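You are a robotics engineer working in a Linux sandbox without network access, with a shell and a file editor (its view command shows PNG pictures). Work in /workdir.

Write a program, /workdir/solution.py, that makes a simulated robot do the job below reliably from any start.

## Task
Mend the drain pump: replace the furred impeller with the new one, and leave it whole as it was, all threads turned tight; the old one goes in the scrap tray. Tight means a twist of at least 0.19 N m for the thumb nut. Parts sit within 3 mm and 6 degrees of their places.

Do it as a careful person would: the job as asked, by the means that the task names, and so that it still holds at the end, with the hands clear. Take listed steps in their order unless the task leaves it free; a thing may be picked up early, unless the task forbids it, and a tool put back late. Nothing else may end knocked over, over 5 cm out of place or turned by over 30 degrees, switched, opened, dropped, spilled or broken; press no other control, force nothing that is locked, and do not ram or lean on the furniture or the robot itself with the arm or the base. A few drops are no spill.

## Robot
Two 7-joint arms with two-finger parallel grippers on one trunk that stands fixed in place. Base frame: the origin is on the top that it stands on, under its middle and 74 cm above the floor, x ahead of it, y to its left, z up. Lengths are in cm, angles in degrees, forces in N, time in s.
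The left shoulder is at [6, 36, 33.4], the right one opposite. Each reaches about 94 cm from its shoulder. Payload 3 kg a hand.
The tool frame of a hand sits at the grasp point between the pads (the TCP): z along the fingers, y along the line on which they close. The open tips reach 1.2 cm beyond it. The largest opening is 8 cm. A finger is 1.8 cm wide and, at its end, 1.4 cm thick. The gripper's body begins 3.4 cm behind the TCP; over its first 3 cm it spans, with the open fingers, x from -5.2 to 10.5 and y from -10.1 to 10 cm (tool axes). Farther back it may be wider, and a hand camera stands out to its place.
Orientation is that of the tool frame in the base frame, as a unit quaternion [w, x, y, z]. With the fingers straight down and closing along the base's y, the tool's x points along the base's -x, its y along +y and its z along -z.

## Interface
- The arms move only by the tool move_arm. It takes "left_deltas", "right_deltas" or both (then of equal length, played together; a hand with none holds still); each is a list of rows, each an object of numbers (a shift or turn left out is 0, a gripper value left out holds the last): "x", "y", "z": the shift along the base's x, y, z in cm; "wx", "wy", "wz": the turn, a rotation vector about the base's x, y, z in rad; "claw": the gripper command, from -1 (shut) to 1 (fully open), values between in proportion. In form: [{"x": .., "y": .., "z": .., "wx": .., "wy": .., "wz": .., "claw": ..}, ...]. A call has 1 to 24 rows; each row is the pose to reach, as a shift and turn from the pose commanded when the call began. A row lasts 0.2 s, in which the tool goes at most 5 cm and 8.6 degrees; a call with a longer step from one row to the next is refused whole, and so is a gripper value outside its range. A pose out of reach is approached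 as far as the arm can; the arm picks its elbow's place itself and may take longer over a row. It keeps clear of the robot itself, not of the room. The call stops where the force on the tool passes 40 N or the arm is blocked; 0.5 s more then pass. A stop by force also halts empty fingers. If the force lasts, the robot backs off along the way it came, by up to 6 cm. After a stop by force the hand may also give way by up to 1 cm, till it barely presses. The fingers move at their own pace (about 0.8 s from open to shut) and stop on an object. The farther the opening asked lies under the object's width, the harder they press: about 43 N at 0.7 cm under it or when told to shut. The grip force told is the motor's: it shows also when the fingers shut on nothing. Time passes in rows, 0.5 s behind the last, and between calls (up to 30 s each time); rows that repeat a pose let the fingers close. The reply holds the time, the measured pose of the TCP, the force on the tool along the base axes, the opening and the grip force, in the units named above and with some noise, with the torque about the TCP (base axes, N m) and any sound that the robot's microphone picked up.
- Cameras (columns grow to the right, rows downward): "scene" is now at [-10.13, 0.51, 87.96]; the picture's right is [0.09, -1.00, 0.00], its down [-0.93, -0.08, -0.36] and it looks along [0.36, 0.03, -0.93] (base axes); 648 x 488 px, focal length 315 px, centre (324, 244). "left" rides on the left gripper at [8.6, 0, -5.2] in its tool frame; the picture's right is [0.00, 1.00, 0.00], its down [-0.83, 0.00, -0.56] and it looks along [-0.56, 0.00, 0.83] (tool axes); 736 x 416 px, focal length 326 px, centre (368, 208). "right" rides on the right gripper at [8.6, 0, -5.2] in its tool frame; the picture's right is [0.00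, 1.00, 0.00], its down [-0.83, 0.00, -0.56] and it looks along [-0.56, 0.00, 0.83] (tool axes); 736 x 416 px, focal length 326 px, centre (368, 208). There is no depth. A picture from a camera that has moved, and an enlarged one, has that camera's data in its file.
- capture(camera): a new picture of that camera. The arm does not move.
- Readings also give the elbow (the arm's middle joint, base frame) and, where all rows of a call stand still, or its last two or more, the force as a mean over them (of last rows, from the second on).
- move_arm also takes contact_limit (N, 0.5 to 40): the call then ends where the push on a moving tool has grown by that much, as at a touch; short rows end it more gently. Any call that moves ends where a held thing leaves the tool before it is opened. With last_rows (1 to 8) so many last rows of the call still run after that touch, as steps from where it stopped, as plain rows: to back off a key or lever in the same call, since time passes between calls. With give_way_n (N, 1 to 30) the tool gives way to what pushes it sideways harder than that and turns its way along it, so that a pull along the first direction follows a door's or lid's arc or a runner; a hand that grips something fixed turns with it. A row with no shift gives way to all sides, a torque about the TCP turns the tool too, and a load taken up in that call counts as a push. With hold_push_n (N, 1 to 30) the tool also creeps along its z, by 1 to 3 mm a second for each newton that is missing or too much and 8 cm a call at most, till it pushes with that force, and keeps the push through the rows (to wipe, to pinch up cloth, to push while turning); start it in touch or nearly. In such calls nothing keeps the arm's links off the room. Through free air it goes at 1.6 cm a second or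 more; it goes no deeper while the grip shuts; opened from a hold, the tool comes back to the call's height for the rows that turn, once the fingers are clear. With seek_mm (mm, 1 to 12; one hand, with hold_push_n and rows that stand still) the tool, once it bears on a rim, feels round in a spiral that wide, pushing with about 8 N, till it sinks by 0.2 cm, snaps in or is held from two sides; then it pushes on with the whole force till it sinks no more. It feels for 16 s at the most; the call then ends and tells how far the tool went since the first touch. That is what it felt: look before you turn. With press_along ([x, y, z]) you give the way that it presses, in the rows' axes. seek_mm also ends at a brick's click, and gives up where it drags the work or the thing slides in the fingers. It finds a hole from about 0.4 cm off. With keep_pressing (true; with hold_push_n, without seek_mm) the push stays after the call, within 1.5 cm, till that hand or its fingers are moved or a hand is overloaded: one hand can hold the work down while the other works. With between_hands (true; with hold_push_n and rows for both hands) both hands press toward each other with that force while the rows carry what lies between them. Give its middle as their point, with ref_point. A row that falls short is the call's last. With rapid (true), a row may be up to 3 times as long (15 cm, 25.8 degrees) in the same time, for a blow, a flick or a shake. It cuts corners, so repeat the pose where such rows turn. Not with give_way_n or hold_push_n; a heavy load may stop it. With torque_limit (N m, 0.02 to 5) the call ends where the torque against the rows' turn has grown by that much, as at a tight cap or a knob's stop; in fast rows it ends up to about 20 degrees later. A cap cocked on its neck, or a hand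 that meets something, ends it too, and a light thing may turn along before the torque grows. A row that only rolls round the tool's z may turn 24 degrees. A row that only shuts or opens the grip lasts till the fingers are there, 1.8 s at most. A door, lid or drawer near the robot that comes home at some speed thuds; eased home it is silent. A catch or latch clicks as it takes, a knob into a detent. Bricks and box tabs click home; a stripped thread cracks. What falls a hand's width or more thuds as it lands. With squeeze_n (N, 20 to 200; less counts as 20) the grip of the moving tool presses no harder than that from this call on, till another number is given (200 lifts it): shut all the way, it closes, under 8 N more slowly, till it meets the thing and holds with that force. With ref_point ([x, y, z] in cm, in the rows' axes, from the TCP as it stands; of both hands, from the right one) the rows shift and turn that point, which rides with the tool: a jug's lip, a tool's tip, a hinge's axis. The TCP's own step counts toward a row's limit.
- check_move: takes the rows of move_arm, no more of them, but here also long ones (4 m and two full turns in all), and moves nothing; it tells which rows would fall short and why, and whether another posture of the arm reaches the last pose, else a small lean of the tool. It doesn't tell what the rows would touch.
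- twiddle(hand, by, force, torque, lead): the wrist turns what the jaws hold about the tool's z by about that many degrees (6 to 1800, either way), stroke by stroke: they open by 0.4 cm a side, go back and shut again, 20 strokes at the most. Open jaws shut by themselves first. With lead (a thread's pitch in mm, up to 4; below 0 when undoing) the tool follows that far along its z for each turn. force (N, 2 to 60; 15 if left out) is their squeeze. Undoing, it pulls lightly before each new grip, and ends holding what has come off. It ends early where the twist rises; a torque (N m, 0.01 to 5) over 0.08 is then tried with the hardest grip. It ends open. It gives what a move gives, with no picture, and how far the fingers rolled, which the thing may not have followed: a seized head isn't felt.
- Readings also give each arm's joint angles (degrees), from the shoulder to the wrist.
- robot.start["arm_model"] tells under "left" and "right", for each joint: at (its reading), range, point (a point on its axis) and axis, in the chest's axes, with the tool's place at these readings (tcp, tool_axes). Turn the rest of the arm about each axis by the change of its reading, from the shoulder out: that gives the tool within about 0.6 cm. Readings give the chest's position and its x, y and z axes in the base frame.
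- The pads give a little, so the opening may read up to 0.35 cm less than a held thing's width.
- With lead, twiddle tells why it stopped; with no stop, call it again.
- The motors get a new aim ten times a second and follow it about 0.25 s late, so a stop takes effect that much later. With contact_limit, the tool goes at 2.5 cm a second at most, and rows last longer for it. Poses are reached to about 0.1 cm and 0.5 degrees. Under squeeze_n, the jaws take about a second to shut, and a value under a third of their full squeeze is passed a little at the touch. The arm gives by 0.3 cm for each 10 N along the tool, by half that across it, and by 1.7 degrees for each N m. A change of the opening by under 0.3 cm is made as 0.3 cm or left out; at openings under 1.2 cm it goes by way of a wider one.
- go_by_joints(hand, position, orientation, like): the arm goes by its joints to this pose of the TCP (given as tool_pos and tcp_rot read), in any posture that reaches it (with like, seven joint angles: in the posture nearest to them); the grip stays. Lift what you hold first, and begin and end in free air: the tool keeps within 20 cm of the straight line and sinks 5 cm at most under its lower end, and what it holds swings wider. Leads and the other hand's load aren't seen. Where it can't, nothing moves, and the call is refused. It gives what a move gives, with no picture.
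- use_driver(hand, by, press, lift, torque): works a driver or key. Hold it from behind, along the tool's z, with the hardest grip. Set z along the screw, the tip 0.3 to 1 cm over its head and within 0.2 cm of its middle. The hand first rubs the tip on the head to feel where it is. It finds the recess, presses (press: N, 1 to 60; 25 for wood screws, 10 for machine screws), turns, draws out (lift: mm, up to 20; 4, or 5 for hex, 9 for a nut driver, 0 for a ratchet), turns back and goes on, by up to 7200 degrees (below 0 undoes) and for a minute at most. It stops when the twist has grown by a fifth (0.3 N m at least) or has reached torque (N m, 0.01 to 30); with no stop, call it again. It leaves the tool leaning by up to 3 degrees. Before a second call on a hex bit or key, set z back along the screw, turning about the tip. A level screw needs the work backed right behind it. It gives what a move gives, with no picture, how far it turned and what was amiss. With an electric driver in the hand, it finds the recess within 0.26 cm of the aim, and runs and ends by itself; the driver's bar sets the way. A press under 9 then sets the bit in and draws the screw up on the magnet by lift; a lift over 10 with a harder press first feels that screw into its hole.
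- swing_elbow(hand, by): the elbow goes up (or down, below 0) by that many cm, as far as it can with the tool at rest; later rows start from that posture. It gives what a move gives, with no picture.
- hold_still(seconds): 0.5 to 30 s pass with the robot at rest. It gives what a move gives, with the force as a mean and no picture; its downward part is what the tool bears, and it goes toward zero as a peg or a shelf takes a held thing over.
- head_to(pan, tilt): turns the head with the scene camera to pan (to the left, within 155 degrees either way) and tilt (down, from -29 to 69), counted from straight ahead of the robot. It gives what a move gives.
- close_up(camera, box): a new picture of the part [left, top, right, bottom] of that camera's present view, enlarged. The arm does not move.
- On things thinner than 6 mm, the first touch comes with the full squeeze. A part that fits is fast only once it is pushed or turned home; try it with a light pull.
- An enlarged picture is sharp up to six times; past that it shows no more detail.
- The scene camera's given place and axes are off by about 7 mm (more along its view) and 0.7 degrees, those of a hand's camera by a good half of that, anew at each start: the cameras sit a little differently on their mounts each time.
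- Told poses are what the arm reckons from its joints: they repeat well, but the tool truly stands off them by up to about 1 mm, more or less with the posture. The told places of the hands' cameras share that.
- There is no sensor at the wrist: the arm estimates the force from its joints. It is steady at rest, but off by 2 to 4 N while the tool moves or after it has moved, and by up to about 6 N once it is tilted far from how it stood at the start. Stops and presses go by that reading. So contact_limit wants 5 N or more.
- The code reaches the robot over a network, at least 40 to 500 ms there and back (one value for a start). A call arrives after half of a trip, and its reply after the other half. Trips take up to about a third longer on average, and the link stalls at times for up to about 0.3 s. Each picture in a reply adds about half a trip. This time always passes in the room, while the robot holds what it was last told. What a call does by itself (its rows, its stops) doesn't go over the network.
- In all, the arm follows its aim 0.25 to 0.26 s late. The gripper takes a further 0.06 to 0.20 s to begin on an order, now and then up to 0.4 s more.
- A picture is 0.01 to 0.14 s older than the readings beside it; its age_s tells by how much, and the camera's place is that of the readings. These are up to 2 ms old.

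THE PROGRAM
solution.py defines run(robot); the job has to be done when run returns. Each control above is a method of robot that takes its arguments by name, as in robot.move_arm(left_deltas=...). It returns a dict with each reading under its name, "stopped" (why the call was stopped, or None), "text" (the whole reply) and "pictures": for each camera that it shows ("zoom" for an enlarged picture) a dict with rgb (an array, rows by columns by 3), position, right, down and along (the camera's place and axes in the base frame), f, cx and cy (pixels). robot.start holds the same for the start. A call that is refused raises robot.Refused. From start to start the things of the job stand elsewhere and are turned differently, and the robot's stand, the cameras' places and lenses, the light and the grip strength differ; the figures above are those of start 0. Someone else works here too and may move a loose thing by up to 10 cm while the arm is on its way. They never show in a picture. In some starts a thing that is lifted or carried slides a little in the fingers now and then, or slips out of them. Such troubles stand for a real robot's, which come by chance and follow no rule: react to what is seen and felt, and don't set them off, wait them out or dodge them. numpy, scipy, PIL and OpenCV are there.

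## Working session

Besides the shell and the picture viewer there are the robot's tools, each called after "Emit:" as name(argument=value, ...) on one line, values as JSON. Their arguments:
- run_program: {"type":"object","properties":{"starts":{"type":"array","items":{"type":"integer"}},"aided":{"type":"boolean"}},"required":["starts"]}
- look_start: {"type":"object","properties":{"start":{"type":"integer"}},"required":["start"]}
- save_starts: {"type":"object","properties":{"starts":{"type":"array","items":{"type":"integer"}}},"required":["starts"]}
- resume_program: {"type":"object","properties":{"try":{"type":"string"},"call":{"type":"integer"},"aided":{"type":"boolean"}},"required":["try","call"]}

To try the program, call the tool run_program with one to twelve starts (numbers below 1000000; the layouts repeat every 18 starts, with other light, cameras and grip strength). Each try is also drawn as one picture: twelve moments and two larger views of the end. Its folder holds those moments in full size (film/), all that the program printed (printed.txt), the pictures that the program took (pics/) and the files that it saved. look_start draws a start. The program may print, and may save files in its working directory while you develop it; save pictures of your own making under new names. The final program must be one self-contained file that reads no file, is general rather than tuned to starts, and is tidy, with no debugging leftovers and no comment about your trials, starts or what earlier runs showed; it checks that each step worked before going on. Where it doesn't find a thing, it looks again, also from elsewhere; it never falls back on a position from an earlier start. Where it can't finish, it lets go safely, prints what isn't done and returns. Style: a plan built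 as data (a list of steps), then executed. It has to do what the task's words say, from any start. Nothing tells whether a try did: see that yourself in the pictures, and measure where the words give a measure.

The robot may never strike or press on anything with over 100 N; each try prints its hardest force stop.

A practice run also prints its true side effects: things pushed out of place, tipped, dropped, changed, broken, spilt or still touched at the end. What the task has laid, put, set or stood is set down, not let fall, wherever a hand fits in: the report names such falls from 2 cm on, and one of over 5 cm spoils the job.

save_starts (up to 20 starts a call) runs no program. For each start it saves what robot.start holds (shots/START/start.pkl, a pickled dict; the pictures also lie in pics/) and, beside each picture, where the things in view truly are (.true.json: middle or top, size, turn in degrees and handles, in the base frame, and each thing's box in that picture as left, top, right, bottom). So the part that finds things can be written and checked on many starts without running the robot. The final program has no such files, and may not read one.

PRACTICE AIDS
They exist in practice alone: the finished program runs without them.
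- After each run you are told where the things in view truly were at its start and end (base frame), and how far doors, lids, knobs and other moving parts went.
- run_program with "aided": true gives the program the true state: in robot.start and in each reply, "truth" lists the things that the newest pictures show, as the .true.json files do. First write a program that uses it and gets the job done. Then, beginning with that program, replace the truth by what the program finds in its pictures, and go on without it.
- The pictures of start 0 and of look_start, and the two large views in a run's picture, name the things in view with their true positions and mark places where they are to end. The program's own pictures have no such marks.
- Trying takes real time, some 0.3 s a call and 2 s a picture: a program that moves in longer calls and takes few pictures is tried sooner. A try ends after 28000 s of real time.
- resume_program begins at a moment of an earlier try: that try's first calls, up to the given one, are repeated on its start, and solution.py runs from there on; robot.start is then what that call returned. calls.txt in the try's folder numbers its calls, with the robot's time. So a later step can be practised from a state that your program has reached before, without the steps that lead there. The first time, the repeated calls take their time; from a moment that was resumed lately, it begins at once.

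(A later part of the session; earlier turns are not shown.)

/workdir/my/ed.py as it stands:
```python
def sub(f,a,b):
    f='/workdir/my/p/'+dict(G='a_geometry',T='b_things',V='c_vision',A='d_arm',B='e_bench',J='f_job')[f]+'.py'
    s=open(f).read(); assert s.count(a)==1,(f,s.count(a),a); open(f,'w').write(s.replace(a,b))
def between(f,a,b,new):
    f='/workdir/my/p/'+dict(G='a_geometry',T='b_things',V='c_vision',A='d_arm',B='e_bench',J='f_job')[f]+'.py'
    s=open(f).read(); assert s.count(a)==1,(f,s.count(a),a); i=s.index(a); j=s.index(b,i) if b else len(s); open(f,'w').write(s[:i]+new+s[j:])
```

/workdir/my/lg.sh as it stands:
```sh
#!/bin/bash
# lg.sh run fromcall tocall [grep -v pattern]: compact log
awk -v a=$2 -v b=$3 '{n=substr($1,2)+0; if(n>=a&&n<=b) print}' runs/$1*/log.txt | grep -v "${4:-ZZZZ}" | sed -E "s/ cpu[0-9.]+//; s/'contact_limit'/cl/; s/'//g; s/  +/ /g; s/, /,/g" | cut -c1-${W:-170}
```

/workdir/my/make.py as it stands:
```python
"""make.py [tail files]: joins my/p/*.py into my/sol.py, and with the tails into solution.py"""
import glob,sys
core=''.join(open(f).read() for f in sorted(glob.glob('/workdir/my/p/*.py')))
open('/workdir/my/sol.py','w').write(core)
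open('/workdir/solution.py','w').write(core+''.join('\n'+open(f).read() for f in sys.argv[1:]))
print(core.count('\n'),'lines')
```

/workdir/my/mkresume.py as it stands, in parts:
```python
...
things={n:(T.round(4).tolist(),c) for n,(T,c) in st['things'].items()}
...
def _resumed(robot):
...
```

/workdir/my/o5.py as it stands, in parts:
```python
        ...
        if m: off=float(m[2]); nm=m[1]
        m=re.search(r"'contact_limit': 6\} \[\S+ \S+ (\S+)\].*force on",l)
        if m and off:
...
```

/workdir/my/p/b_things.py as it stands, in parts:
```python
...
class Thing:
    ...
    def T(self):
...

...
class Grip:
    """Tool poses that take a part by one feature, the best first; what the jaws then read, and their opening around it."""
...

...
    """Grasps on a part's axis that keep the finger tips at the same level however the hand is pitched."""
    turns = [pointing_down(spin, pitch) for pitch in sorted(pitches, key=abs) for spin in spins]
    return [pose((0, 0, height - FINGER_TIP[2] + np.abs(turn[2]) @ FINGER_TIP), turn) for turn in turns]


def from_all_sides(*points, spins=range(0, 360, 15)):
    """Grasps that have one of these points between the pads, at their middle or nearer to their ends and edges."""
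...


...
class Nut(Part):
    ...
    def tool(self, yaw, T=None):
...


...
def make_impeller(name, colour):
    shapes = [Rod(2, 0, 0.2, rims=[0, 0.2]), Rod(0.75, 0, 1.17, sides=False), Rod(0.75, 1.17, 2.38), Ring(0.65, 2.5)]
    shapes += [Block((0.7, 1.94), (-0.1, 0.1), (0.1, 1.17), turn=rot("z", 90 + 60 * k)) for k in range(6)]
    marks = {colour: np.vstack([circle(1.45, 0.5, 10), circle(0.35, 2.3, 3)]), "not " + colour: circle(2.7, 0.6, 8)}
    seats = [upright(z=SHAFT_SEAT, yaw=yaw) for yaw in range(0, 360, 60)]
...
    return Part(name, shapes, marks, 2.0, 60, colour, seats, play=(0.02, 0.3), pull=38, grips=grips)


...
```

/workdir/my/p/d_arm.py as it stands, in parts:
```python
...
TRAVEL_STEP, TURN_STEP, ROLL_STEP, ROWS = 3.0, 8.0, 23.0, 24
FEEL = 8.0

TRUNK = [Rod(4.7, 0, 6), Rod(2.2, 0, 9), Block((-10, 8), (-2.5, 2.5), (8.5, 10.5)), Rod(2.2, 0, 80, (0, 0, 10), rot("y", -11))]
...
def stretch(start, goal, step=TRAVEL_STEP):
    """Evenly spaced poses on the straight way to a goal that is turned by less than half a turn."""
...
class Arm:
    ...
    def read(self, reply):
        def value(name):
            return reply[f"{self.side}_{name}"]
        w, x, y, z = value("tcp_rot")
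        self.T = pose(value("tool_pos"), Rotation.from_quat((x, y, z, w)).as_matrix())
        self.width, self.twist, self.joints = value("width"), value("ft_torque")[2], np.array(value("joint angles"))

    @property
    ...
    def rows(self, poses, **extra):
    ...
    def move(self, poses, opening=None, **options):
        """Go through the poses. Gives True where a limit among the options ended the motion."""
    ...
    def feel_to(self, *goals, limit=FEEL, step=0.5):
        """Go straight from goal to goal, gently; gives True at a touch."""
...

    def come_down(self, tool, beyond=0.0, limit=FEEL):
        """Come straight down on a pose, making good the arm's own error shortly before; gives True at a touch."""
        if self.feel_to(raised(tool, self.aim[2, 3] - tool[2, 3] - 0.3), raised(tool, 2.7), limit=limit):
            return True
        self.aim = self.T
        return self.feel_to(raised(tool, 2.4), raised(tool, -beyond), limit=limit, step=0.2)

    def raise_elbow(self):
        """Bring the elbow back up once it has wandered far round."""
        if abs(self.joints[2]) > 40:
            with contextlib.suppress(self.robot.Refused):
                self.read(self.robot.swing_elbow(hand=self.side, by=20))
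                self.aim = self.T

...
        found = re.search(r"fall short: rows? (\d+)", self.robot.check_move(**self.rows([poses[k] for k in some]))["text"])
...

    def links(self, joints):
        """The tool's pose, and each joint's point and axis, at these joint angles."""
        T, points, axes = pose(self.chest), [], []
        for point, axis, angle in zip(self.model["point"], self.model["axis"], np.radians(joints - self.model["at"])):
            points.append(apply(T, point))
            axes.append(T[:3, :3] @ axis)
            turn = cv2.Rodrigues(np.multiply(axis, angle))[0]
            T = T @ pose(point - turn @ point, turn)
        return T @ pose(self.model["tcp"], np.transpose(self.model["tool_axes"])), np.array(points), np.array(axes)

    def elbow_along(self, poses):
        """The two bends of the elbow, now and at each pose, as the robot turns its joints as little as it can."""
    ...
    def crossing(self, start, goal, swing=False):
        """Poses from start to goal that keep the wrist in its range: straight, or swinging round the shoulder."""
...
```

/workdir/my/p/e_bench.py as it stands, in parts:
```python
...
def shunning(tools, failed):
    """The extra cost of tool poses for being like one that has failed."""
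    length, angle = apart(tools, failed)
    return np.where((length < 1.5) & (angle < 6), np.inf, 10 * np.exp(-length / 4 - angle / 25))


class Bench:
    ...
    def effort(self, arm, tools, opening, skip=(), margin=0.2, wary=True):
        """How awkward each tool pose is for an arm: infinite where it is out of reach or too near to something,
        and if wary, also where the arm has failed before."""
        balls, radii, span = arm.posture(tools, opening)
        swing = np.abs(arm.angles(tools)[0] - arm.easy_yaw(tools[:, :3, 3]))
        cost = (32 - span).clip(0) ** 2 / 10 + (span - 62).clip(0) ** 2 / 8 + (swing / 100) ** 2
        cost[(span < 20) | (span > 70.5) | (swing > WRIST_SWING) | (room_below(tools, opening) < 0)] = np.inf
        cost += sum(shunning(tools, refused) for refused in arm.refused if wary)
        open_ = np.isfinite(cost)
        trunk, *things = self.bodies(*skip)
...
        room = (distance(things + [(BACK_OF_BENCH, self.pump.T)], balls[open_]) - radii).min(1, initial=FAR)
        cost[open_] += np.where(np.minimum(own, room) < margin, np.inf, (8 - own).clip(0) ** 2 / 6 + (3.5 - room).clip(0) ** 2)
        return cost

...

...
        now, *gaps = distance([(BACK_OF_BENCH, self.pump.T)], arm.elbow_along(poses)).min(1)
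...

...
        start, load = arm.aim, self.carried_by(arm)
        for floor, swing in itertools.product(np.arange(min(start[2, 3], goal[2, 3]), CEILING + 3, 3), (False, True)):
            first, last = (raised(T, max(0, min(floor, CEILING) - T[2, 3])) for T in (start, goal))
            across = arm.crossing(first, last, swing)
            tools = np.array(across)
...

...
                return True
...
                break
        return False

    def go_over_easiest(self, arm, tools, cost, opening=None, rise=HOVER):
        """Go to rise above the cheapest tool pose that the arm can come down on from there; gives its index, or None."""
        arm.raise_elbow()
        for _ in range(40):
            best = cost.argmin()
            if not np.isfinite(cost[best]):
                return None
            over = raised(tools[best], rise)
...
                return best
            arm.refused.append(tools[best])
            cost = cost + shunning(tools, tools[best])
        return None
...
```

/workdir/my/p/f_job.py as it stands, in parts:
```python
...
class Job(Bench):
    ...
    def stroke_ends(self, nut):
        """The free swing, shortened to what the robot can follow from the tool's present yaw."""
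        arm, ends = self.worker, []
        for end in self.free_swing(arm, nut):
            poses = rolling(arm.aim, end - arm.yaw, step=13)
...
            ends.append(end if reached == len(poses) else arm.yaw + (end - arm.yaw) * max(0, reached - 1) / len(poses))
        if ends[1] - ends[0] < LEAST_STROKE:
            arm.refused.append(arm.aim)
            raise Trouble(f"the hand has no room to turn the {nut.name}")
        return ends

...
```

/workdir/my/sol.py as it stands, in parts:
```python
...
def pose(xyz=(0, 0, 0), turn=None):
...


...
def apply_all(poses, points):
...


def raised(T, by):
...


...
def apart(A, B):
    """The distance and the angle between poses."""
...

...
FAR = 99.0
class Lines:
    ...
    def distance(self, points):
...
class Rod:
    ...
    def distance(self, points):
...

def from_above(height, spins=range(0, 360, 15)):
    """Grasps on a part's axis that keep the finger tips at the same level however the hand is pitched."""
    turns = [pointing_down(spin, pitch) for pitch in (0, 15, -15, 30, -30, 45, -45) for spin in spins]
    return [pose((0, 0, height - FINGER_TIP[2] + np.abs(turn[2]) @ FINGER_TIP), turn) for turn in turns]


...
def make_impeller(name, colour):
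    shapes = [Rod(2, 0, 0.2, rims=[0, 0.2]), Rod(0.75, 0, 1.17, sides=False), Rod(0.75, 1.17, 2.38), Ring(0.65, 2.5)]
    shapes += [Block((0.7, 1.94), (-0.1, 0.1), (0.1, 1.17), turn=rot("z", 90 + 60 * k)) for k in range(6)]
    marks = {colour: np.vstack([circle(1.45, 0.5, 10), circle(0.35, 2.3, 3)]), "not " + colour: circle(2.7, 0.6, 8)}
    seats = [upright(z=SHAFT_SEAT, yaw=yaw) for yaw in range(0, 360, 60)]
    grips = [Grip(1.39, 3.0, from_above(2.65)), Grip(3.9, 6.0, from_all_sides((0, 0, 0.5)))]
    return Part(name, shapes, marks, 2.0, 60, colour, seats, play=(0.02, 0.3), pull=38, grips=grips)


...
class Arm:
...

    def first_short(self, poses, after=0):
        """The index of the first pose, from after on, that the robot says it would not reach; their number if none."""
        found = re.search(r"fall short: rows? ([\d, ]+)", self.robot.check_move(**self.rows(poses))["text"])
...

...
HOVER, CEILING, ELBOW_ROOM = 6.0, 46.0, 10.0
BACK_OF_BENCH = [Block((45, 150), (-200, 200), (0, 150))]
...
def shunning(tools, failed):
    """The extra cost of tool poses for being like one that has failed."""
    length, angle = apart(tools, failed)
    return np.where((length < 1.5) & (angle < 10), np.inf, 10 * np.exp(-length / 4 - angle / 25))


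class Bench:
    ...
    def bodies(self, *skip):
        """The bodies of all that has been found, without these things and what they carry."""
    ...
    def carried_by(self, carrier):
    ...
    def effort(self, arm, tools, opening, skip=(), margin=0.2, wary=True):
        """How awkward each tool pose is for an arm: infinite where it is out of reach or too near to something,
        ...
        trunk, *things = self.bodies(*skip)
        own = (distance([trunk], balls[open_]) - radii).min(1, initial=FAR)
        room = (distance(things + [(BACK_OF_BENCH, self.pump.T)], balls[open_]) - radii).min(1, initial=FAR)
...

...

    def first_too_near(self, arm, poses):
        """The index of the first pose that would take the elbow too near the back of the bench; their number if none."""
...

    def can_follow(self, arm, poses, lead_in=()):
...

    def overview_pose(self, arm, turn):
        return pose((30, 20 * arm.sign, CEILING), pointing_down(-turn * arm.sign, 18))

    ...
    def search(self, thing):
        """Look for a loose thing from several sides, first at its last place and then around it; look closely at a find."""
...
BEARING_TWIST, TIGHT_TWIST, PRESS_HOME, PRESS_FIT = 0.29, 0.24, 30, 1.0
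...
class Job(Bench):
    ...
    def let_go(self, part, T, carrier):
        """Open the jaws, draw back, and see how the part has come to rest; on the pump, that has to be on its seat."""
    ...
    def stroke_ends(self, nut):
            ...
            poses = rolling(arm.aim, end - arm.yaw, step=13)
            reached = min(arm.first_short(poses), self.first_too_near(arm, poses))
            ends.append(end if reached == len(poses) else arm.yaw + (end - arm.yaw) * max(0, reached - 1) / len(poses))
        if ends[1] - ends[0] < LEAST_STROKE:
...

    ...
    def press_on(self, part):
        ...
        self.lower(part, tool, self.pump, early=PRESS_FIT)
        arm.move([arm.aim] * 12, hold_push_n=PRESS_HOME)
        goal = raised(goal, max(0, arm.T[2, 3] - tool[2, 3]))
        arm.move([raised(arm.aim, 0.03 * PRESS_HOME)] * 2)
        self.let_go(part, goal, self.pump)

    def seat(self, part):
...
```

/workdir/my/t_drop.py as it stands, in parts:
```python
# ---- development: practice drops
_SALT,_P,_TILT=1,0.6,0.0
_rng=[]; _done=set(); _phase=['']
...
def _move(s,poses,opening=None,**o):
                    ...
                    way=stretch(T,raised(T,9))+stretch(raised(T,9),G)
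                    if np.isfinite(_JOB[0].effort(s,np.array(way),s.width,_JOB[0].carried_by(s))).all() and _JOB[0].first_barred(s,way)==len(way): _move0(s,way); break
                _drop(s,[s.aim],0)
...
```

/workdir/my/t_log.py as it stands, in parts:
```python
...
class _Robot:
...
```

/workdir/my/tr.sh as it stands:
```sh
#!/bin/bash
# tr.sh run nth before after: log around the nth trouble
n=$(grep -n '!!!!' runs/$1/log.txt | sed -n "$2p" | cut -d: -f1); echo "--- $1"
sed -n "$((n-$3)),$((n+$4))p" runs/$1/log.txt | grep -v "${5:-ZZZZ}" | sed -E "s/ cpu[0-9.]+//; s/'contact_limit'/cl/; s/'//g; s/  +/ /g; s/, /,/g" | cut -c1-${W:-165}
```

Emit:
resume_program(try="030_start5", call=296)

```text
start 5: the program ran to its end; ended at 547 s after 20 calls; force stops 0; side effects: none; picture: runs/032_start5/film.png
truly, at the start (base frame, cm): new impeller middle [4.7, -9.8, 1.3], turned -49.0 degrees; pump housing middle [11.6, -1.7, 9.9], turned -135.0 degrees; clamp plate middle [12.7, -2.8, 11.6], turned -135.0 degrees; thumb nut middle [16.0, 0.4, 11.8], turned -135.0 degrees; thumb nut middle [9.5, -6.1, 11.8], turned -135.0 degrees; scrap tray top [31.9, 11.3, 0.4], turned 77.0 degrees; drain pump leaflet middle [39.5, -18.1, 13.3], turned -150.0 degrees; scrap tray middle [31.9, 11.3, 1.5], turned 77.0 degrees
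truly, at the end (base frame, cm): new impeller middle [4.7, -9.8, 1.3], turned -49.0 degrees; pump housing middle [20.9, 22.6, 2.9], turned -151.0 degrees; clamp plate middle [27.6, 30.2, 0.9], turned -30.0 degrees; thumb nut middle [30.8, -2.8, 0.7], turned -147.0 degrees; thumb nut middle [15.6, 15.1, 0.7], turned -120.0 degrees; furred impeller middle [32.2, 11.0, 1.7], turned -164.0 degrees; scrap tray top [31.9, 11.3, 0.4], turned 77.0 degrees; scrap tray middle [31.9, 11.3, 1.5], turned 77.0 degrees; drain pump leaflet middle [39.5, -18.1, 13.3], turned -150.0 degrees
True
l [-124.   45.    0.] 1.6 15 (row 9: the arm would meet the other arm; short by 1.8 cm and 3.0 degr
l [-289.  -30.    0.] 1.4 15 (row 11: the arm would meet the other arm; short by 4.6 cm and 1.0 deg
l [-109.   30.    0.] 1.3 15 (row 11: the arm would meet the other arm; short by 4.4 cm and 0.0 deg
l [-289.  -15.   -0.] 1.3 16 (row 10: the arm would meet the robot's body; short by 0.4 cm and 3.0 
l [-274.  -30.    0.] 0.3 15 (row 11: the arm would meet the other arm; short by 3.7 cm and 0.0 deg
l [-94.  30.   0.] 0.3 15 (row 11: the arm would meet the other arm; short by 4.0 cm and 0.0 deg
l [-124.   30.    0.] 0.2 15 OK
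18 -45 0.6 2.8 -30
20 -20 1.1 2.7 -90
22 0 0.4 5.3 -75
25 15 0.0 8.3 -90
True [ -9.1 -67.1  -5.4 148.9  -5.2  98.2  52.8]
l [-124.   45.    0.] 1.6 15 (row 8: the arm would meet the other arm; short by 2.5 cm and 5.0 degr
l [-289.  -30.    0.] 1.4 15 (row 9: the arm would meet the other arm; short by 0.6 cm and 4.0 degr
l [-109.   30.    0.] 1.3 15 (row 9: the arm would meet the other arm; short by 1.6 cm and 2.0 degr
l [-289.  -15.   -0.] 1.3 16 (row 10: the arm would meet the robot's body; short by 0.4 cm and 3.0 
l [-274.  -30.    0.] 0.3 15 (row 10: the arm would meet the other arm; short by 3.5 cm and 21.0 de
l [-94.  30.   0.] 0.3 15 (row 9: the arm would meet the other arm; short by 1.9 cm and 2.0 degr
l [-124.   30.    0.] 0.2 15 (row 9: the arm would meet the other arm; short by 0.5 cm and 1.0 degr
```

```bash
cd /workdir && cat > /tmp/e.py <<'E'
import sys; sys.path.insert(0,'/workdir/my')
from ed import *
between('A',"    def first_short(self, poses, after=0):","    def links(self, joints):",'''    def first_short(self, poses):
        """The index of the first pose that the robot says it would not reach; their number if none."""
        some = np.unique(np.linspace(len(poses) - 1, 0, ROWS).round().astype(int))
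        found = re.search(r"fall short: rows? (\\d+)", self.robot.check_move(**self.rows([poses[k] for k in some]))["text"])
        return some[int(found.group(1)) - 1] if found else len(poses)

''')
between('B',"    def first_too_near(self, arm, poses):","    def overview_pose",'''    def first_barred(self, arm, poses):
        """The index of the first pose that the arm can't follow with its elbow off the back of the bench; their number if none."""
        now, *gaps = distance([(BACK_OF_BENCH, self.pump.T)], arm.elbow_along(poses)).min(1)
        return min([arm.first_short(poses)] + [k for k, gap in enumerate(gaps) if gap < min(ELBOW_ROOM, now - 0.1)])

    def clear_ways(self, arm, goal, opening):
        """Ways to a pose in free air that keep the hand and its load off all things, the lowest first."""
        start, load = arm.aim, self.carried_by(arm)
        for floor, swing in itertools.product(np.arange(min(start[2, 3], goal[2, 3]), CEILING + 3, 3), (False, True)):
            first, last = (raised(T, max(0, min(floor, CEILING) - T[2, 3])) for T in (start, goal))
            across = arm.crossing(first, last, swing)
            tools = np.array(across)
            if (np.isfinite(self.effort(arm, tools, opening, load, margin=1.2, wary=False)).all()
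                    and all(distance(self.bodies(part), apply_all(tools @ part.offset, part.hull)).min() > 1.8 for part in load)):
                yield stretch(start, first) + across + stretch(last, goal)

    def travel(self, arm, goal, opening=None, onward=()):
        """Go to a pose, if there is a way and the arm can go onward from there; an empty hand opens as asked on the way."""
        for way in itertools.islice(self.clear_ways(arm, goal, max(arm.width, opening or 0)), 10):
            whole = [*way, *onward]
            barred = self.first_barred(arm, whole)
            if barred == len(whole):
                arm.move(way, opening)
                return True
            if barred >= len(way) - 2:
                break
        return False

    def go_over_easiest(self, arm, tools, cost, opening=None, rise=HOVER):
        """Go to rise above the cheapest tool pose that the arm can come down on from there; gives its index, or None."""
        arm.raise_elbow()
        for _ in range(40):
            best = cost.argmin()
            if not np.isfinite(cost[best]):
                return None
            over = raised(tools[best], rise)
            if self.travel(arm, over, opening, stretch(over, tools[best], 2)):
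                return best
            arm.refused.append(tools[best])
            cost = cost + shunning(tools, tools[best])
        return None

''')
sub('J',"            reached = min(arm.first_short(poses), self.first_too_near(arm, poses))\n","            reached = self.first_barred(arm, poses)\n")
sub('B',"own = (distance([trunk], balls[open_]) - radii).min(1, initial=FAR)","own = (distance([trunk], balls[open_]) - radii.clip(0, 4.5)).min(1, initial=FAR)")
sub('B',"(length < 1.5) & (angle < 10)","(length < 1.5) & (angle < 6)")
sub('T','''def from_above(height, spins=range(0, 360, 15)):''','''def from_above(height, spins=range(0, 360, 15), pitches=range(-45, 46, 15)):''')
sub('T',"for pitch in (0, 15, -15, 30, -30, 45, -45) for spin in spins]","for pitch in sorted(pitches, key=abs) for spin in spins]")
sub('T',"    grips = [Grip(1.39, 3.0, from_above(2.65)), Grip(3.9, 6.0, from_all_sides((0, 0, 0.5)))]\n",
"    grips = [Grip(1.39, 3.0, from_above(2.65)), Grip(3.9, 6.0, from_all_sides((0, 0, 0.5))),\n             Grip(1.39, 2.6, from_above(2.65, range(0, 360, 5), range(-60, 61, 5)))]\n")
s=open('/workdir/my/t_drop.py').read()
s=s.replace("_JOB[0].can_follow(s,way)","_JOB[0].first_barred(s,way)==len(way)")
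open('/workdir/my/t_drop.py','w').write(s)
E
python3 /tmp/e.py; grep -n "can_follow\|first_too_near\|reaches(" my/p/*.py; W=200 my/lg.sh 030_start5 120 126 "best_fit"; grep -n '!!!!' runs/030_start{2,10,13,14,16}/log.txt | cut -c1-170
```

```text
[122 224s] mv r 12 [12.93,-2.78,20.56] F [0.5,-0.4,0.1] Tz 0.01 w 8.01 g 0.0 j [72,-17,4,23] e 66 
[123 224s] pic
[126 230s] mv r 21 [15.83,-1.93,20.07] F [-0.3,0.2,-0.7] Tz 0.03 w 8.01 g 0.1 j [90,-22,-19,-114] e 66 
runs/030_start2/log.txt:311:[218 438s] !!!! TROUBLE the left arm was stopped: stopped in row 7 (left hand): the held thing left the tool; the commanded pose is now the me
runs/030_start2/log.txt:471:[290 574s] !!!! TROUBLE the new impeller doesn't sit in its place
runs/030_start2/log.txt:591:[328 656s] !!!! TROUBLE the left arm was stopped: stopped in row 5 (left hand): the held thing left the tool; the commanded pose is now the me
runs/030_start2/log.txt:670:[370 734s] !!!! TROUBLE the new impeller doesn't sit in its place
runs/030_start2/log.txt:835:[442 872s] !!!! TROUBLE the new impeller doesn't sit in its place
runs/030_start10/log.txt:498:[344 577s] !!!! TROUBLE the right arm was stopped: stopped in row 12 (right hand): the force on the tool passed its limit at 40 N (the readin
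runs/030_start13/log.txt:219:[169 360s] !!!! TROUBLE the right arm was stopped: stopped in row 4 (right hand): the held thing left the tool; the commanded pose is now the
runs/030_start13/log.txt:590:[301 628s] !!!! TROUBLE the pump housing has something in the fingers' way
runs/030_start13/log.txt:664:[339 680s] !!!! TROUBLE the pump housing has something in the fingers' way
runs/030_start13/log.txt:737:[371 725s] !!!! TROUBLE the pump housing has something in the fingers' way
runs/030_start13/log.txt:850:[428 823s] !!!! TROUBLE the right arm was stopped: stopped in row 3 (right hand): the held thing left the tool; the commanded pose is now the
runs/030_start14/log.txt:188:[151 303s] !!!! TROUBLE the right arm was stopped: stopped in row 6 (right hand): the held thing left the tool; the commanded pose is now the
runs/030_start14/log.txt:481:[252 562s] !!!! TROUBLE the clamp plate has something in the fingers' way
runs/030_start16/log.txt:319:[228 462s] !!!! TROUBLE the new impeller catches on the way down
```

```bash
cd /workdir && W=175 my/tr.sh 030_start2 2 22 30 "best_fit .* 0\.[0-4]" | cut -c1-175 | grep -v "ck \|mv l [12][0-9] \["
```

```text
--- 030_start2
[278 554s] mv l 5 {cl: 38} [53.15,-19.53,5.17] F [0.8,-0.2,0.0] Tz -0.06 w 1.39 g 40.9 j [24,60,35,-97] e 43 
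[279 555s] mv l 3 [53.17,-19.5,8.66] F [1.1,0.4,-0.6] Tz -0.11 w 1.39 g 41.4 j [23,57,36,-98] e 45 
[283 559s] pic
[283 559s] true new impeller [38.2,-22.6,14.9] in tool [-0.04 0.07 1.42] 75.0 0
[283 559s] check_hold new impeller askew=False (-0.03 -0.02 2.71 y45.5 l179.6)
[283 559s] refresh_pump (38.13 -22.59 -0.07 y45.1 l0.0)
[283 559s] bring_over new impeller pump ((38.13 -22.59 7.63 y45.1 l0.0),array([-89.,-0.,0.]))
[284 562s] mv l 7 {cl: 6} [38.15,-22.56,13.02] F [1.3,-0.3,1.3] Tz 0.13 w 1.39 g 41.1 j [35,39,30,-13] e 53 
[285 566s] mv l 12 {cl: 6} [38.18,-22.59,11.32] F [1.1,-1.2,1.7] Tz 0.05 w 1.39 g 40.6 j [36,41,29,-13] e 53 row 12 (left hand): the force on the tool changed by as much as wa
[286 569s] mv l 12 {hold_push_n: 30} [38.19,-22.73,10.5] F [-1.95,6.03,24.11] Tz 0.06 w 1.39 g 41.3 j [36,42,28,-12] e 52 
[287 570s] mv l 2 [38.19,-22.73,10.48] F [1.7,-0.7,10.6] Tz 0.06 w 1.39 g 41.0 j [36,42,28,-12] e 52 
[288 572s] mv l 1 [38.18,-22.72,10.46] F [1.31,-0.36,-0.17] Tz 0.08 w 3.0 g 0.0 j [36,42,28,-12] e 52 
[289 574s] mv l 5 [38.09,-22.53,15.88] F [0.8,0.2,0.1] Tz -0.03 w 3.0 g 0.1 j [34,36,31,-14] e 55 
[290 574s] pic
[290 574s] true new impeller [38.2,-22.7,9.2] in tool [-0.13 0.07 6.68] 75.0 7
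[290 574s] refresh_pump (38.15 -22.57 -0.07 y45.0 l0.0)
[290 574s] see_on_pump new impeller True (38.16 -22.55 8.03 y43.9 l0.0)
[290 574s] !!!! TROUBLE the new impeller doesnt sit in its place
[291 576s] mv l 1 [38.09,-22.54,15.85] F [0.76,0.16,0.17] Tz -0.03 w 3.6 g 0.1 j [34,36,31,-14] e 55 
[292 578s] mv l 9 {cl: 15} [38.11,-22.56,20.02] F [1.0,0.9,-0.8] Tz -0.07 w 3.6 g 0.2 j [33,33,32,-16] e 56 
[295 581s] mv l 5 [40.26,-15.15,21.82] F [0.4,-0.9,-0.1] Tz -0.13 w 7.97 g 0.0 j [22,23,37,-38] e 60 
[296 581s] pic
[296 581s] true new impeller [38.2,-22.7,9.2] in tool [-7.75 -0.04 12.67] 75.0 7
[300 587s] pic
[300 587s] true new impeller [38.2,-22.7,9.2] in tool [-7.78 -0.14 12.59] 75.0 7
[304 596s] mv l 9 [40.02,-24.36,23.13] F [-0.8,-0.7,-0.4] Tz -0.04 w 7.97 g 0.1 j [15,38,54,-135] e 55 
[305 596s] pic
[305 596s] true new impeller [38.2,-22.7,9.2] in tool [-6.04 0.14 12.79] 75.0 7
[305 596s] best_fit [-0.22,-0.07,-0.41,5.0,2.82,-6.18] 0.57
[305 596s] best_fit [0.12,-0.31,-0.22,-10.45,-7.15,-14.17] 0.85
[305 596s] best_fit [-0.33,-0.16,-0.2,-6.12,15.55,-15.58] 0.86
[305 596s] best_fit [0.12,-0.0,-0.07,-2.13,3.71,-9.6] 0.55
[305 596s] best_fit [0.37,-0.14,-0.19,-6.51,-19.39,16.27] 0.86
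```

```bash
cd /workdir && for r in runs/030_start{2,6,8,10,12,13,14,16}; do echo $r; grep -B2 -A9 "hold_push_n" $r/log.txt | grep "hold_push_n\|'contact_limit': 6} .*row\|true new\|see_on_pump" | sed -E "s/ cpu[0-9.]+//; s/'contact_limit'/cl/; s/'//g; s/  +/ /g; s/, /,/g; s/ w 1.*j/ j/; s/row.*//" | cut -c1-150; done
```

```text
runs/030_start2
[285 566s] mv l 12 {cl: 6} [38.18,-22.59,11.32] F [1.1,-1.2,1.7] Tz 0.05 j [36,41,29,-13] e 53 
[286 569s] mv l 12 {hold_push_n: 30} [38.19,-22.73,10.5] F [-1.95,6.03,24.11] Tz 0.06 j [36,42,28,-12] e 52 
[290 574s] true new impeller [38.2,-22.7,9.2] in tool [-0.13 0.07 6.68] 75.0 7
[290 574s] see_on_pump new impeller True (38.16 -22.55 8.03 y43.9 l0.0)
[365 726s] mv l 12 {cl: 6} [38.23,-22.54,11.24] F [0.2,-0.3,0.7] Tz 0.06 j [52,37,10,-23] e 54 
[366 729s] mv l 12 {hold_push_n: 30} [38.2,-22.67,10.44] F [-4.7,7.27,24.58] Tz 0.04 j [52,38,10,-23] e 53 
[370 734s] true new impeller [38.2,-22.7,9.2] in tool [-0.28 0.03 6.53] 75.0 7
[370 734s] see_on_pump new impeller True (38.17 -22.53 8.02 y-15.9 l0.0)
[437 863s] mv l 12 {cl: 6} [38.19,-22.62,11.27] F [1.2,1.0,0.6] Tz -0.03 j [49,37,14,-20] e 54 
[438 867s] mv l 12 {hold_push_n: 30} [38.19,-22.75,10.52] F [-2.6,6.84,24.55] Tz 0.06 j [49,38,14,-20] e 53 
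[442 872s] true new impeller [38.2,-22.7,9.2] in tool [-0.16 0.03 6.68] 75.0 7
[442 872s] see_on_pump new impeller True (38.19 -22.54 8.08 y44.3 l0.0)
[533 1029s] mv l 12 {cl: 6} [38.2,-22.66,11.37] F [2.3,-0.8,2.4] Tz 0.04 j [56,37,6,-54] e 54 
[534 1032s] mv l 12 {hold_push_n: 30} [38.21,-22.64,10.31] F [-3.03,8.39,24.15] Tz 0.05 j [55,38,7,-54] e 53 
[538 1037s] true new impeller [38.2,-22.7,9.0] in tool [-0.17 0.17 6.79] 75.0 2
[538 1037s] see_on_pump new impeller True (38.16 -22.59 7.74 y44.4 l0.0)
runs/030_start6
[271 555s] mv r 12 {cl: 6} [20.91,-2.94,11.45] F [1.8,-0.3,-0.6] Tz -0.03 j [112,-5,-49,-78] e 65 
[272 559s] mv r 12 {hold_push_n: 30} [20.94,-2.92,10.42] F [-2.11,-12.19,25.07] Tz 0.32 j [114,-1,-50,-83] e 65 
[276 564s] true new impeller [21.0,-3.0,9.1] in tool [0.16 0. 7.68] -150.0 0
[276 564s] see_on_pump new impeller True (20.95 -3.02 7.88 y0.3 l0.0)
runs/030_start8
[246 447s] mv r 12 {cl: 6} [31.04,6.99,11.29] F [0.2,2.4,-0.5] Tz 0.15 j [39,15,20,-22] e 62 
[247 450s] mv r 12 {hold_push_n: 30} [31.04,7.03,10.33] F [-5.1,-3.71,23.99] Tz 0.3 j [39,16,19,-21] e 62 
[251 454s] true new impeller [31.0,7.0,9.0] in tool [-0.07 0.05 7.07] -90.0 0
[251 454s] see_on_pump new impeller True (31.03 7.00 7.80 y0.0 l0.0)
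runs/030_start10
[220 382s] mv r 12 {cl: 6} [31.13,6.94,11.19] F [-0.7,0.6,-1.6] Tz 0.06 j [27,17,31,-62] e 62 
[221 384s] mv r 12 {hold_push_n: 30} [31.14,6.97,10.35] F [-4.2,-7.23,24.52] Tz 0.21 j [27,18,30,-61] e 61 
[225 389s] true new impeller [31.0,7.0,9.0] in tool [-0.08 -0.1 7.11] 149.0 0
[225 389s] see_on_pump new impeller True (31.07 6.95 7.77 y58.8 l0.0)
runs/030_start12
[217 378s] mv r 12 {cl: 6} [26.07,2.05,11.41] F [0.6,0.9,1.1] Tz 0.18 j [34,6,26,-24] e 64 
[218 381s] mv r 12 {hold_push_n: 30} [26.08,2.07,10.35] F [-3.77,-5.87,23.99] Tz 0.21 j [35,8,26,-22] e 64 
[222 384s] true new impeller [26.0,2.0,9.0] in tool [ 0.13 -0.06 7.29] -150.0 0
[222 384s] see_on_pump new impeller True (26.05 1.98 7.82 y-60.2 l0.0)
runs/030_start13
[291 610s] mv r 12 {cl: 6} [26.01,2.03,11.42] F [-0.8,-1.2,1.4] Tz -0.1 j [60,6,2,-28] e 64 
[292 613s] mv r 12 {hold_push_n: 30} [26.0,2.07,10.32] F [-2.81,-6.78,23.26] Tz -0.09 j [59,8,3,-27] e 64 
[296 618s] true new impeller [26.0,2.0,9.0] in tool [0.06 0.06 7.13] -29.0 1
[296 618s] see_on_pump new impeller True (26.04 1.96 7.87 y-59.5 l0.0)
runs/030_start14
[651 1022s] mv r 12 {cl: 6} [31.03,7.04,11.46] F [-1.3,-1.2,0.0] Tz 0.12 j [52,14,8,108] e 62 
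[652 1025s] mv r 12 {hold_push_n: 30} [31.07,7.02,10.35] F [-6.93,-9.65,23.76] Tz -0.07 j [52,16,8,108] e 62 
[656 1029s] true new impeller [31.0,7.0,9.0] in tool [-0.06 -0.09 6.97] -90.0 0
[656 1029s] see_on_pump new impeller True (30.97 7.09 7.76 y-120.2 l0.0)
runs/030_start16
[257 516s] mv r 12 {cl: 6} [31.08,7.0,11.22] F [1.3,1.2,-2.2] Tz 0.3 j [-82,-18,144,-76] e 61 
[258 520s] mv r 12 {hold_push_n: 30} [31.07,7.0,10.28] F [-6.26,-4.93,24.04] Tz 0.31 j [-83,-19,145,-78] e 61 
[262 524s] true new impeller [31.0,7.0,9.0] in tool [-0.08 -0. 7.19] -90.0 0
[262 524s] see_on_pump new impeller True (31.02 7.04 7.75 y120.6 l0.0)
```

```bash
cd /workdir && cat > /tmp/e.py <<'E'
import sys; sys.path.insert(0,'/workdir/my')
from ed import *
sub('A','''        self.width, self.twist, self.joints = value("width"), value("ft_torque")[2], np.array(value("joint angles"))
''','''        self.width, self.joints = value("width"), np.array(value("joint angles"))
        self.force, self.twist = np.array(value("contact_force")), value("ft_torque")[2]
''')
sub('A','''FEEL = 8.0
''','''FEEL, GIVE_ALONG, GIVE_ACROSS = 8.0, 0.03, 0.015
''')
sub('A','''    def raise_elbow(self):''','''    def press(self, force):
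        """Press straight down harder and harder, making good how the arm bends sideways under the load, and ease off."""
        place, idle = self.T[:3, 3], self.force
        for share in (0.3, 0.55, 0.8, 1, 1, 1):
            amends = (place - self.T[:3, 3] + GIVE_ACROSS * (self.force - idle)) * (1, 1, 0)
            self.move([pose(amends) @ self.aim] * 6, hold_push_n=share * force)
        self.move([pose(place - self.aim[:3, 3] + (0, 0, GIVE_ALONG * force)) @ self.aim] * 2)

    def raise_elbow(self):''')
sub('J','''        arm.move([arm.aim] * 12, hold_push_n=PRESS_HOME)
        goal = raised(goal, max(0, arm.T[2, 3] - tool[2, 3]))
        arm.move([raised(arm.aim, 0.03 * PRESS_HOME)] * 2)
        self.let_go(part, goal, self.pump)
''','''        arm.press(PRESS_HOME)
        self.let_go(part, raised(goal, max(0, arm.T[2, 3] - tool[2, 3])), self.pump)
''')
E
python3 /tmp/e.py; python3 my/mkresume.py 030_start2 285 && cat > my/t_x.py <<'E'
def run(robot):
    robot=_Robot(robot); job=_resumed(robot); part=job.things['new impeller']; arm=job.worker=part.carrier
    arm.press(PRESS_HOME)
    job.let_go(part,job.pump.T@min(part.seats,key=lambda s:apart(job.pump.T@s,part.T)[1]),job.pump)
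E
python3 my/make.py my/t_log.py my/t_res.py my/t_x.py
```

```text
1646 lines
```

Emit:
resume_program(try="030_start2", call=285, aided=true)

```text
start 2: the program ran to its end; ended at 585 s after 11 calls; force stops 0; side effects: none; picture: runs/033_start2/film.png
truly, at the start (base frame, cm): new impeller middle [23.9, -19.5, 1.3], turned 52.0 degrees; pump housing middle [37.0, -23.8, 9.9], turned -45.0 degrees; clamp plate middle [38.2, -22.6, 11.6], turned -45.0 degrees; thumb nut middle [34.9, -19.4, 11.8], turned -45.0 degrees; thumb nut middle [41.4, -25.9, 11.8], turned -45.0 degrees; drain pump leaflet middle [67.6, -7.8, 13.3], turned -35.0 degrees
truly, at the end (base frame, cm): new impeller middle [38.2, -22.7, 9.0], turned 76.0 degrees; pump housing middle [24.8, -30.8, 2.9], turned -121.0 degrees; thumb nut middle [38.3, -4.7, 0.7], turned -141.0 degrees; thumb nut middle [29.1, -10.6, 0.7], turned -60.0 degrees; furred impeller middle [14.6, -9.1, 1.7], turned -101.0 degrees; scrap tray top [12.5, -7.4, 0.4], turned -42.0 degrees; drain pump leaflet middle [67.6, -7.8, 13.3], turned -35.0 degrees; scrap tray middle [12.5, -7.4, 1.5], turned -42.0 degrees
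```

```bash
cd /workdir && W=150 my/lg.sh 033 0 99 best_fit
```

```text
[2 569s] mv l 6 {hold_push_n: 9.0} [38.19,-22.59,11.32] F [0.66,-1.03,8.29] Tz 0.06 w 1.39 g 41.3 j [36,41,29,-13] e 53 
[3 571s] mv l 6 {hold_push_n: 16.5} [38.19,-22.59,11.06] F [-0.81,2.54,14.93] Tz -0.01 w 1.39 g 41.0 j [36,41,29,-13] e 53 
[4 573s] mv l 6 {hold_push_n: 24.0} [38.19,-22.59,10.65] F [-0.84,2.5,21.24] Tz -0.01 w 1.39 g 40.9 j [36,41,29,-12] e 52 
[5 576s] mv l 6 {hold_push_n: 30} [38.2,-22.59,10.35] F [-1.31,3.81,28.2] Tz 0.04 w 1.39 g 40.5 j [36,42,28,-12] e 52 
[6 578s] mv l 6 {hold_push_n: 30} [38.2,-22.59,10.34] F [2.52,-0.86,29.16] Tz 0.04 w 1.39 g 40.8 j [36,41,28,-12] e 52 
[7 580s] mv l 6 {hold_push_n: 30} [38.2,-22.58,10.34] F [2.15,-2.96,29.76] Tz 0.06 w 1.39 g 40.7 j [36,41,28,-12] e 52 
[8 581s] mv l 2 [38.2,-22.6,10.34] F [-1.0,4.7,17.2] Tz 0.0 w 1.39 g 41.0 j [36,42,28,-12] e 52 
[9 582s] mv l 1 [38.2,-22.59,10.32] F [1.1,-0.16,1.15] Tz -0.01 w 3.0 g 0.1 j [36,42,28,-12] e 52 
[10 584s] mv l 5 [38.15,-22.55,15.5] F [1.5,-0.7,-0.7] Tz 0.03 w 3.0 g 0.0 j [35,37,31,-14] e 54 
[11 584s] pic
[11 584s] true new impeller [38.2,-22.7,9.0] in tool [-0.11 0.03 6.5 ] 76.0 0
[11 584s] refresh_pump (38.20 -22.55 -0.07 y45.0 l0.0)
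[11 584s] see_on_pump new impeller True (38.22 -22.55 7.76 y45.3 l0.0)
```

```bash
cd /workdir && W=150 my/tr.sh 030_start10 1 12 3 "best_fit"; W=150 my/tr.sh 030_start16 1 12 1 "best_fit";  W=150 my/tr.sh 030_start13 2 16 1 "best_fit"
```

```text
--- 030_start10
[337 568s] mv r 5 {cl: 10} [31.01,24.96,4.01] F [0.3,-2.1,-2.1] Tz -0.23 w 2.4 g 42.1 j [45,47,24,39] e 49 
[338 569s] mv r 3 [31.07,24.95,7.5] F [-0.5,1.3,-0.5] Tz -0.28 w 2.4 g 41.9 j [44,43,26,38] e 51 
[341 572s] mv r 11 [30.98,2.3,18.62] F [-0.5,-0.6,0.8] Tz -0.21 w 2.4 g 42.2 j [7,-2,50,-50] e 65 
[342 572s] pic
[342 572s] true thumb nut [30.9,2.3,17.8] in tool [-0.02 0.07 0.82] -60.0 0
[342 572s] check_hold right nut askew=False (0.04 0.00 1.53 y-14.8 l179.7)
[342 572s] refresh_pump (31.02 6.92 0.01 y-0.4 l0.0)
[342 572s] bring_over right nut pump ((31.00 2.32 11.11 y-60.4 l0.0),array([105.,-0.,-0.]))
[343 574s] mv r 7 {cl: 6} [31.0,2.37,15.4] F [0.4,-0.4,1.4] Tz 0.12 w 2.4 g 42.4 j [7,4,49,-43] e 65 
[344 577s] mv r 14 {cl: 6} [30.99,2.39,13.39] F [1.6,-1.7,0.1] Tz -0.1 w 2.4 g 42.1 j [9,9,46,-39] e 64 row 12 (right hand): the force on the tool pas
[344 577s] !!!! TROUBLE the right arm was stopped: stopped in row 12 (right hand): the force on the tool passed its limit at 40 N (the readings are fr
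[345 580s] mv r 12 {cl: 15} [31.0,2.43,19.43] F [-0.6,-1.0,0.4] Tz -0.22 w 2.4 g 41.8 j [8,-4,50,-52] e 65 
[345 580s] ==== screw_on right nut
[349 582s] mv r 3 [30.95,2.33,18.66] F [1.9,-0.1,-1.4] Tz 0.09 w 2.4 g 42.1 j [7,-3,50,-51] e 65 
--- 030_start16
[220 449s] mv r 1 {squeeze_n: 200} [28.61,23.22,2.6] F [-0.49,0.89,-1.7] Tz 0.24 w 1.37 g 39.4 j [-77,-50,144,-7] e 48 
[221 451s] mv r 5 {cl: 38} [28.64,23.19,5.08] F [0.4,0.5,-1.2] Tz 0.13 w 1.37 g 39.0 j [-77,-47,144,-6] e 50 
[222 453s] mv r 3 [28.59,23.22,8.63] F [1.8,0.7,-1.5] Tz 0.15 w 1.37 g 38.8 j [-83,-39,151,2] e 53 
[226 458s] mv r 13 [30.96,6.95,16.25] F [-0.9,1.4,-1.1] Tz 0.04 w 1.37 g 38.9 j [-77,-10,137,-69] e 64 
[227 458s] pic
[227 458s] true new impeller [31.0,7.0,14.9] in tool [-0.01 -0.05 1.35] -90.0 0
[227 458s] check_hold new impeller askew=False (-0.04 0.01 2.61 y180.0 l179.7)
[227 458s] refresh_pump (30.94 7.04 -0.03 y-0.1 l0.0)
[227 458s] bring_over new impeller pump ((30.94 7.04 7.67 y119.9 l0.0),array([120.,-0.,-0.]))
[228 462s] mv r 7 {cl: 6} [30.99,7.01,12.98] F [2.0,-3.5,1.0] Tz 0.15 w 1.37 g 39.1 j [-81,-15,142,-72] e 62 row 7 (right hand): the force on the tool
[228 462s] !!!! TROUBLE the new impeller catches on the way down
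[229 465s] mv r 12 {cl: 15} [31.02,7.02,18.95] F [0.1,0.1,-2.5] Tz 0.2 w 1.37 g 38.8 j [-76,-5,136,-64] e 64 
--- 030_start13
[296 618s] pic
[296 618s] true new impeller [26.0,2.0,9.0] in tool [0.06 0.06 7.13] -29.0 1
[296 618s] refresh_pump (26.06 1.96 -0.00 y0.0 l0.0)
[296 618s] see_on_pump new impeller True (26.04 1.96 7.87 y-59.5 l0.0)
[296 618s] ==== seat pump housing
[299 624s] mv r 20 [61.64,-31.54,11.06] F [-1.5,-1.6,0.9] Tz -0.04 w 4.17 g 0.0 j [26,23,-20,12] e 59 
[299 624s] go_over pump housing (right,0,array([-18.,-0.,0.]),0)
[300 624s] pic
[300 624s] true pump housing [62.0,-33.1,2.9] in tool [-0.83 -1.42 8.15] 12.0 0
[300 624s] sweep pump housing (60.66 -31.26 0.00 y145.0 l0.0) 0.99
[300 624s] see_loose pump housing True (61.68 -31.54 0.00 y101.6 l0.1)
[301 628s] mv r 7 {cl: 8.0} [61.77,-31.48,8.38] F [0.6,-1.0,0.2] Tz -0.02 w 4.17 g 0.1 j [25,27,-19,13] e 58 row 7 (right hand): the force on the tool
[301 628s] !!!! TROUBLE the pump housing has something in the fingers way
[302 629s] mv r 1 [61.72,-31.53,8.41] F [-1.16,0.14,2.47] Tz -0.08 w 4.77 g 0.1 j [25,27,-19,13] e 58 
```

```bash
cd /workdir && python3 - <<'E'
import re,glob
for f in sorted(glob.glob('runs/030_*/log.txt')+glob.glob('runs/028_*/log.txt')):
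    L=open(f).read().split('\n'); js=[[int(x) for x in m.group(1).split(',')] for l in L for m in [re.search(r' j \[(.*?)\]',l)] if m]
    ck=[l for l in L if ' ck ' in l]; why={}
    for l in ck:
        m=re.search(r'\(row \d+: ([^;(]*)',l); k=m.group(1)[:28] if m else '?'; why[k]=why.get(k,0)+1
    print(f[5:-8],len(js),'|j3|>100:',sum(abs(j[2])>100 for j in js),'>70:',sum(abs(j[2])>70 for j in js),why)
E
```

```text
028_start0 299 |j3|>100: 0 >70: 0 {'the arm would meet the other': 14}
028_start10 130 |j3|>100: 0 >70: 0 {}
028_start11 287 |j3|>100: 0 >70: 0 {}
028_start12 154 |j3|>100: 0 >70: 0 {}
028_start13 139 |j3|>100: 0 >70: 0 {}
028_start14 266 |j3|>100: 1 >70: 19 {'the arm would meet the other': 71, 'the arm would meet the robot': 2}
028_start16 159 |j3|>100: 0 >70: 1 {}
028_start2 246 |j3|>100: 36 >70: 42 {'the arm would meet the other': 33}
028_start4 202 |j3|>100: 0 >70: 12 {}
028_start5 226 |j3|>100: 0 >70: 0 {'the arm would meet the other': 45, 'the arm would meet the robot': 26}
028_start6 153 |j3|>100: 2 >70: 10 {'the arm would meet the other': 3}
028_start8 103 |j3|>100: 0 >70: 3 {}
030_start10 276 |j3|>100: 0 >70: 0 {}
030_start12 272 |j3|>100: 0 >70: 4 {}
030_start13 418 |j3|>100: 0 >70: 0 {'the arm would meet the other': 1}
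030_start14 376 |j3|>100: 0 >70: 2 {'the arm would meet the other': 177, 'the arm would meet the robot': 2}
030_start16 286 |j3|>100: 187 >70: 193 {}
030_start2 444 |j3|>100: 0 >70: 0 {'the arm would meet the other': 2}
030_start5 249 |j3|>100: 25 >70: 29 {'the arm would meet the robot': 89, 'the arm would meet the other': 26}
030_start6 320 |j3|>100: 0 >70: 0 {'the arm would meet the other': 14}
030_start8 329 |j3|>100: 0 >70: 5 {'the arm would meet the other': 2}
```

```bash
cd /workdir && cat > /tmp/e.py <<'E'
import sys; sys.path.insert(0,'/workdir/my')
from ed import *
sub('A','''        if self.feel_to(raised(tool, self.aim[2, 3] - tool[2, 3] - 0.3), raised(tool, 2.7), limit=limit):
            return True
''','''        for _ in range(2):
            if not self.feel_to(raised(tool, self.aim[2, 3] - tool[2, 3] - 0.3), raised(tool, 2.7), limit=limit):
                break
        else:
            return True
''')
s=open('/workdir/my/t_drop.py').read()
s=s.replace("_SALT,_P,_TILT=1,0.6,0.0","_SALT,_P,_TILT=2,0.35,0.0")
open('/workdir/my/t_drop.py','w').write(s)
E
python3 /tmp/e.py; python3 my/make.py my/t_log.py my/t_drop.py
```

```text
1649 lines
```

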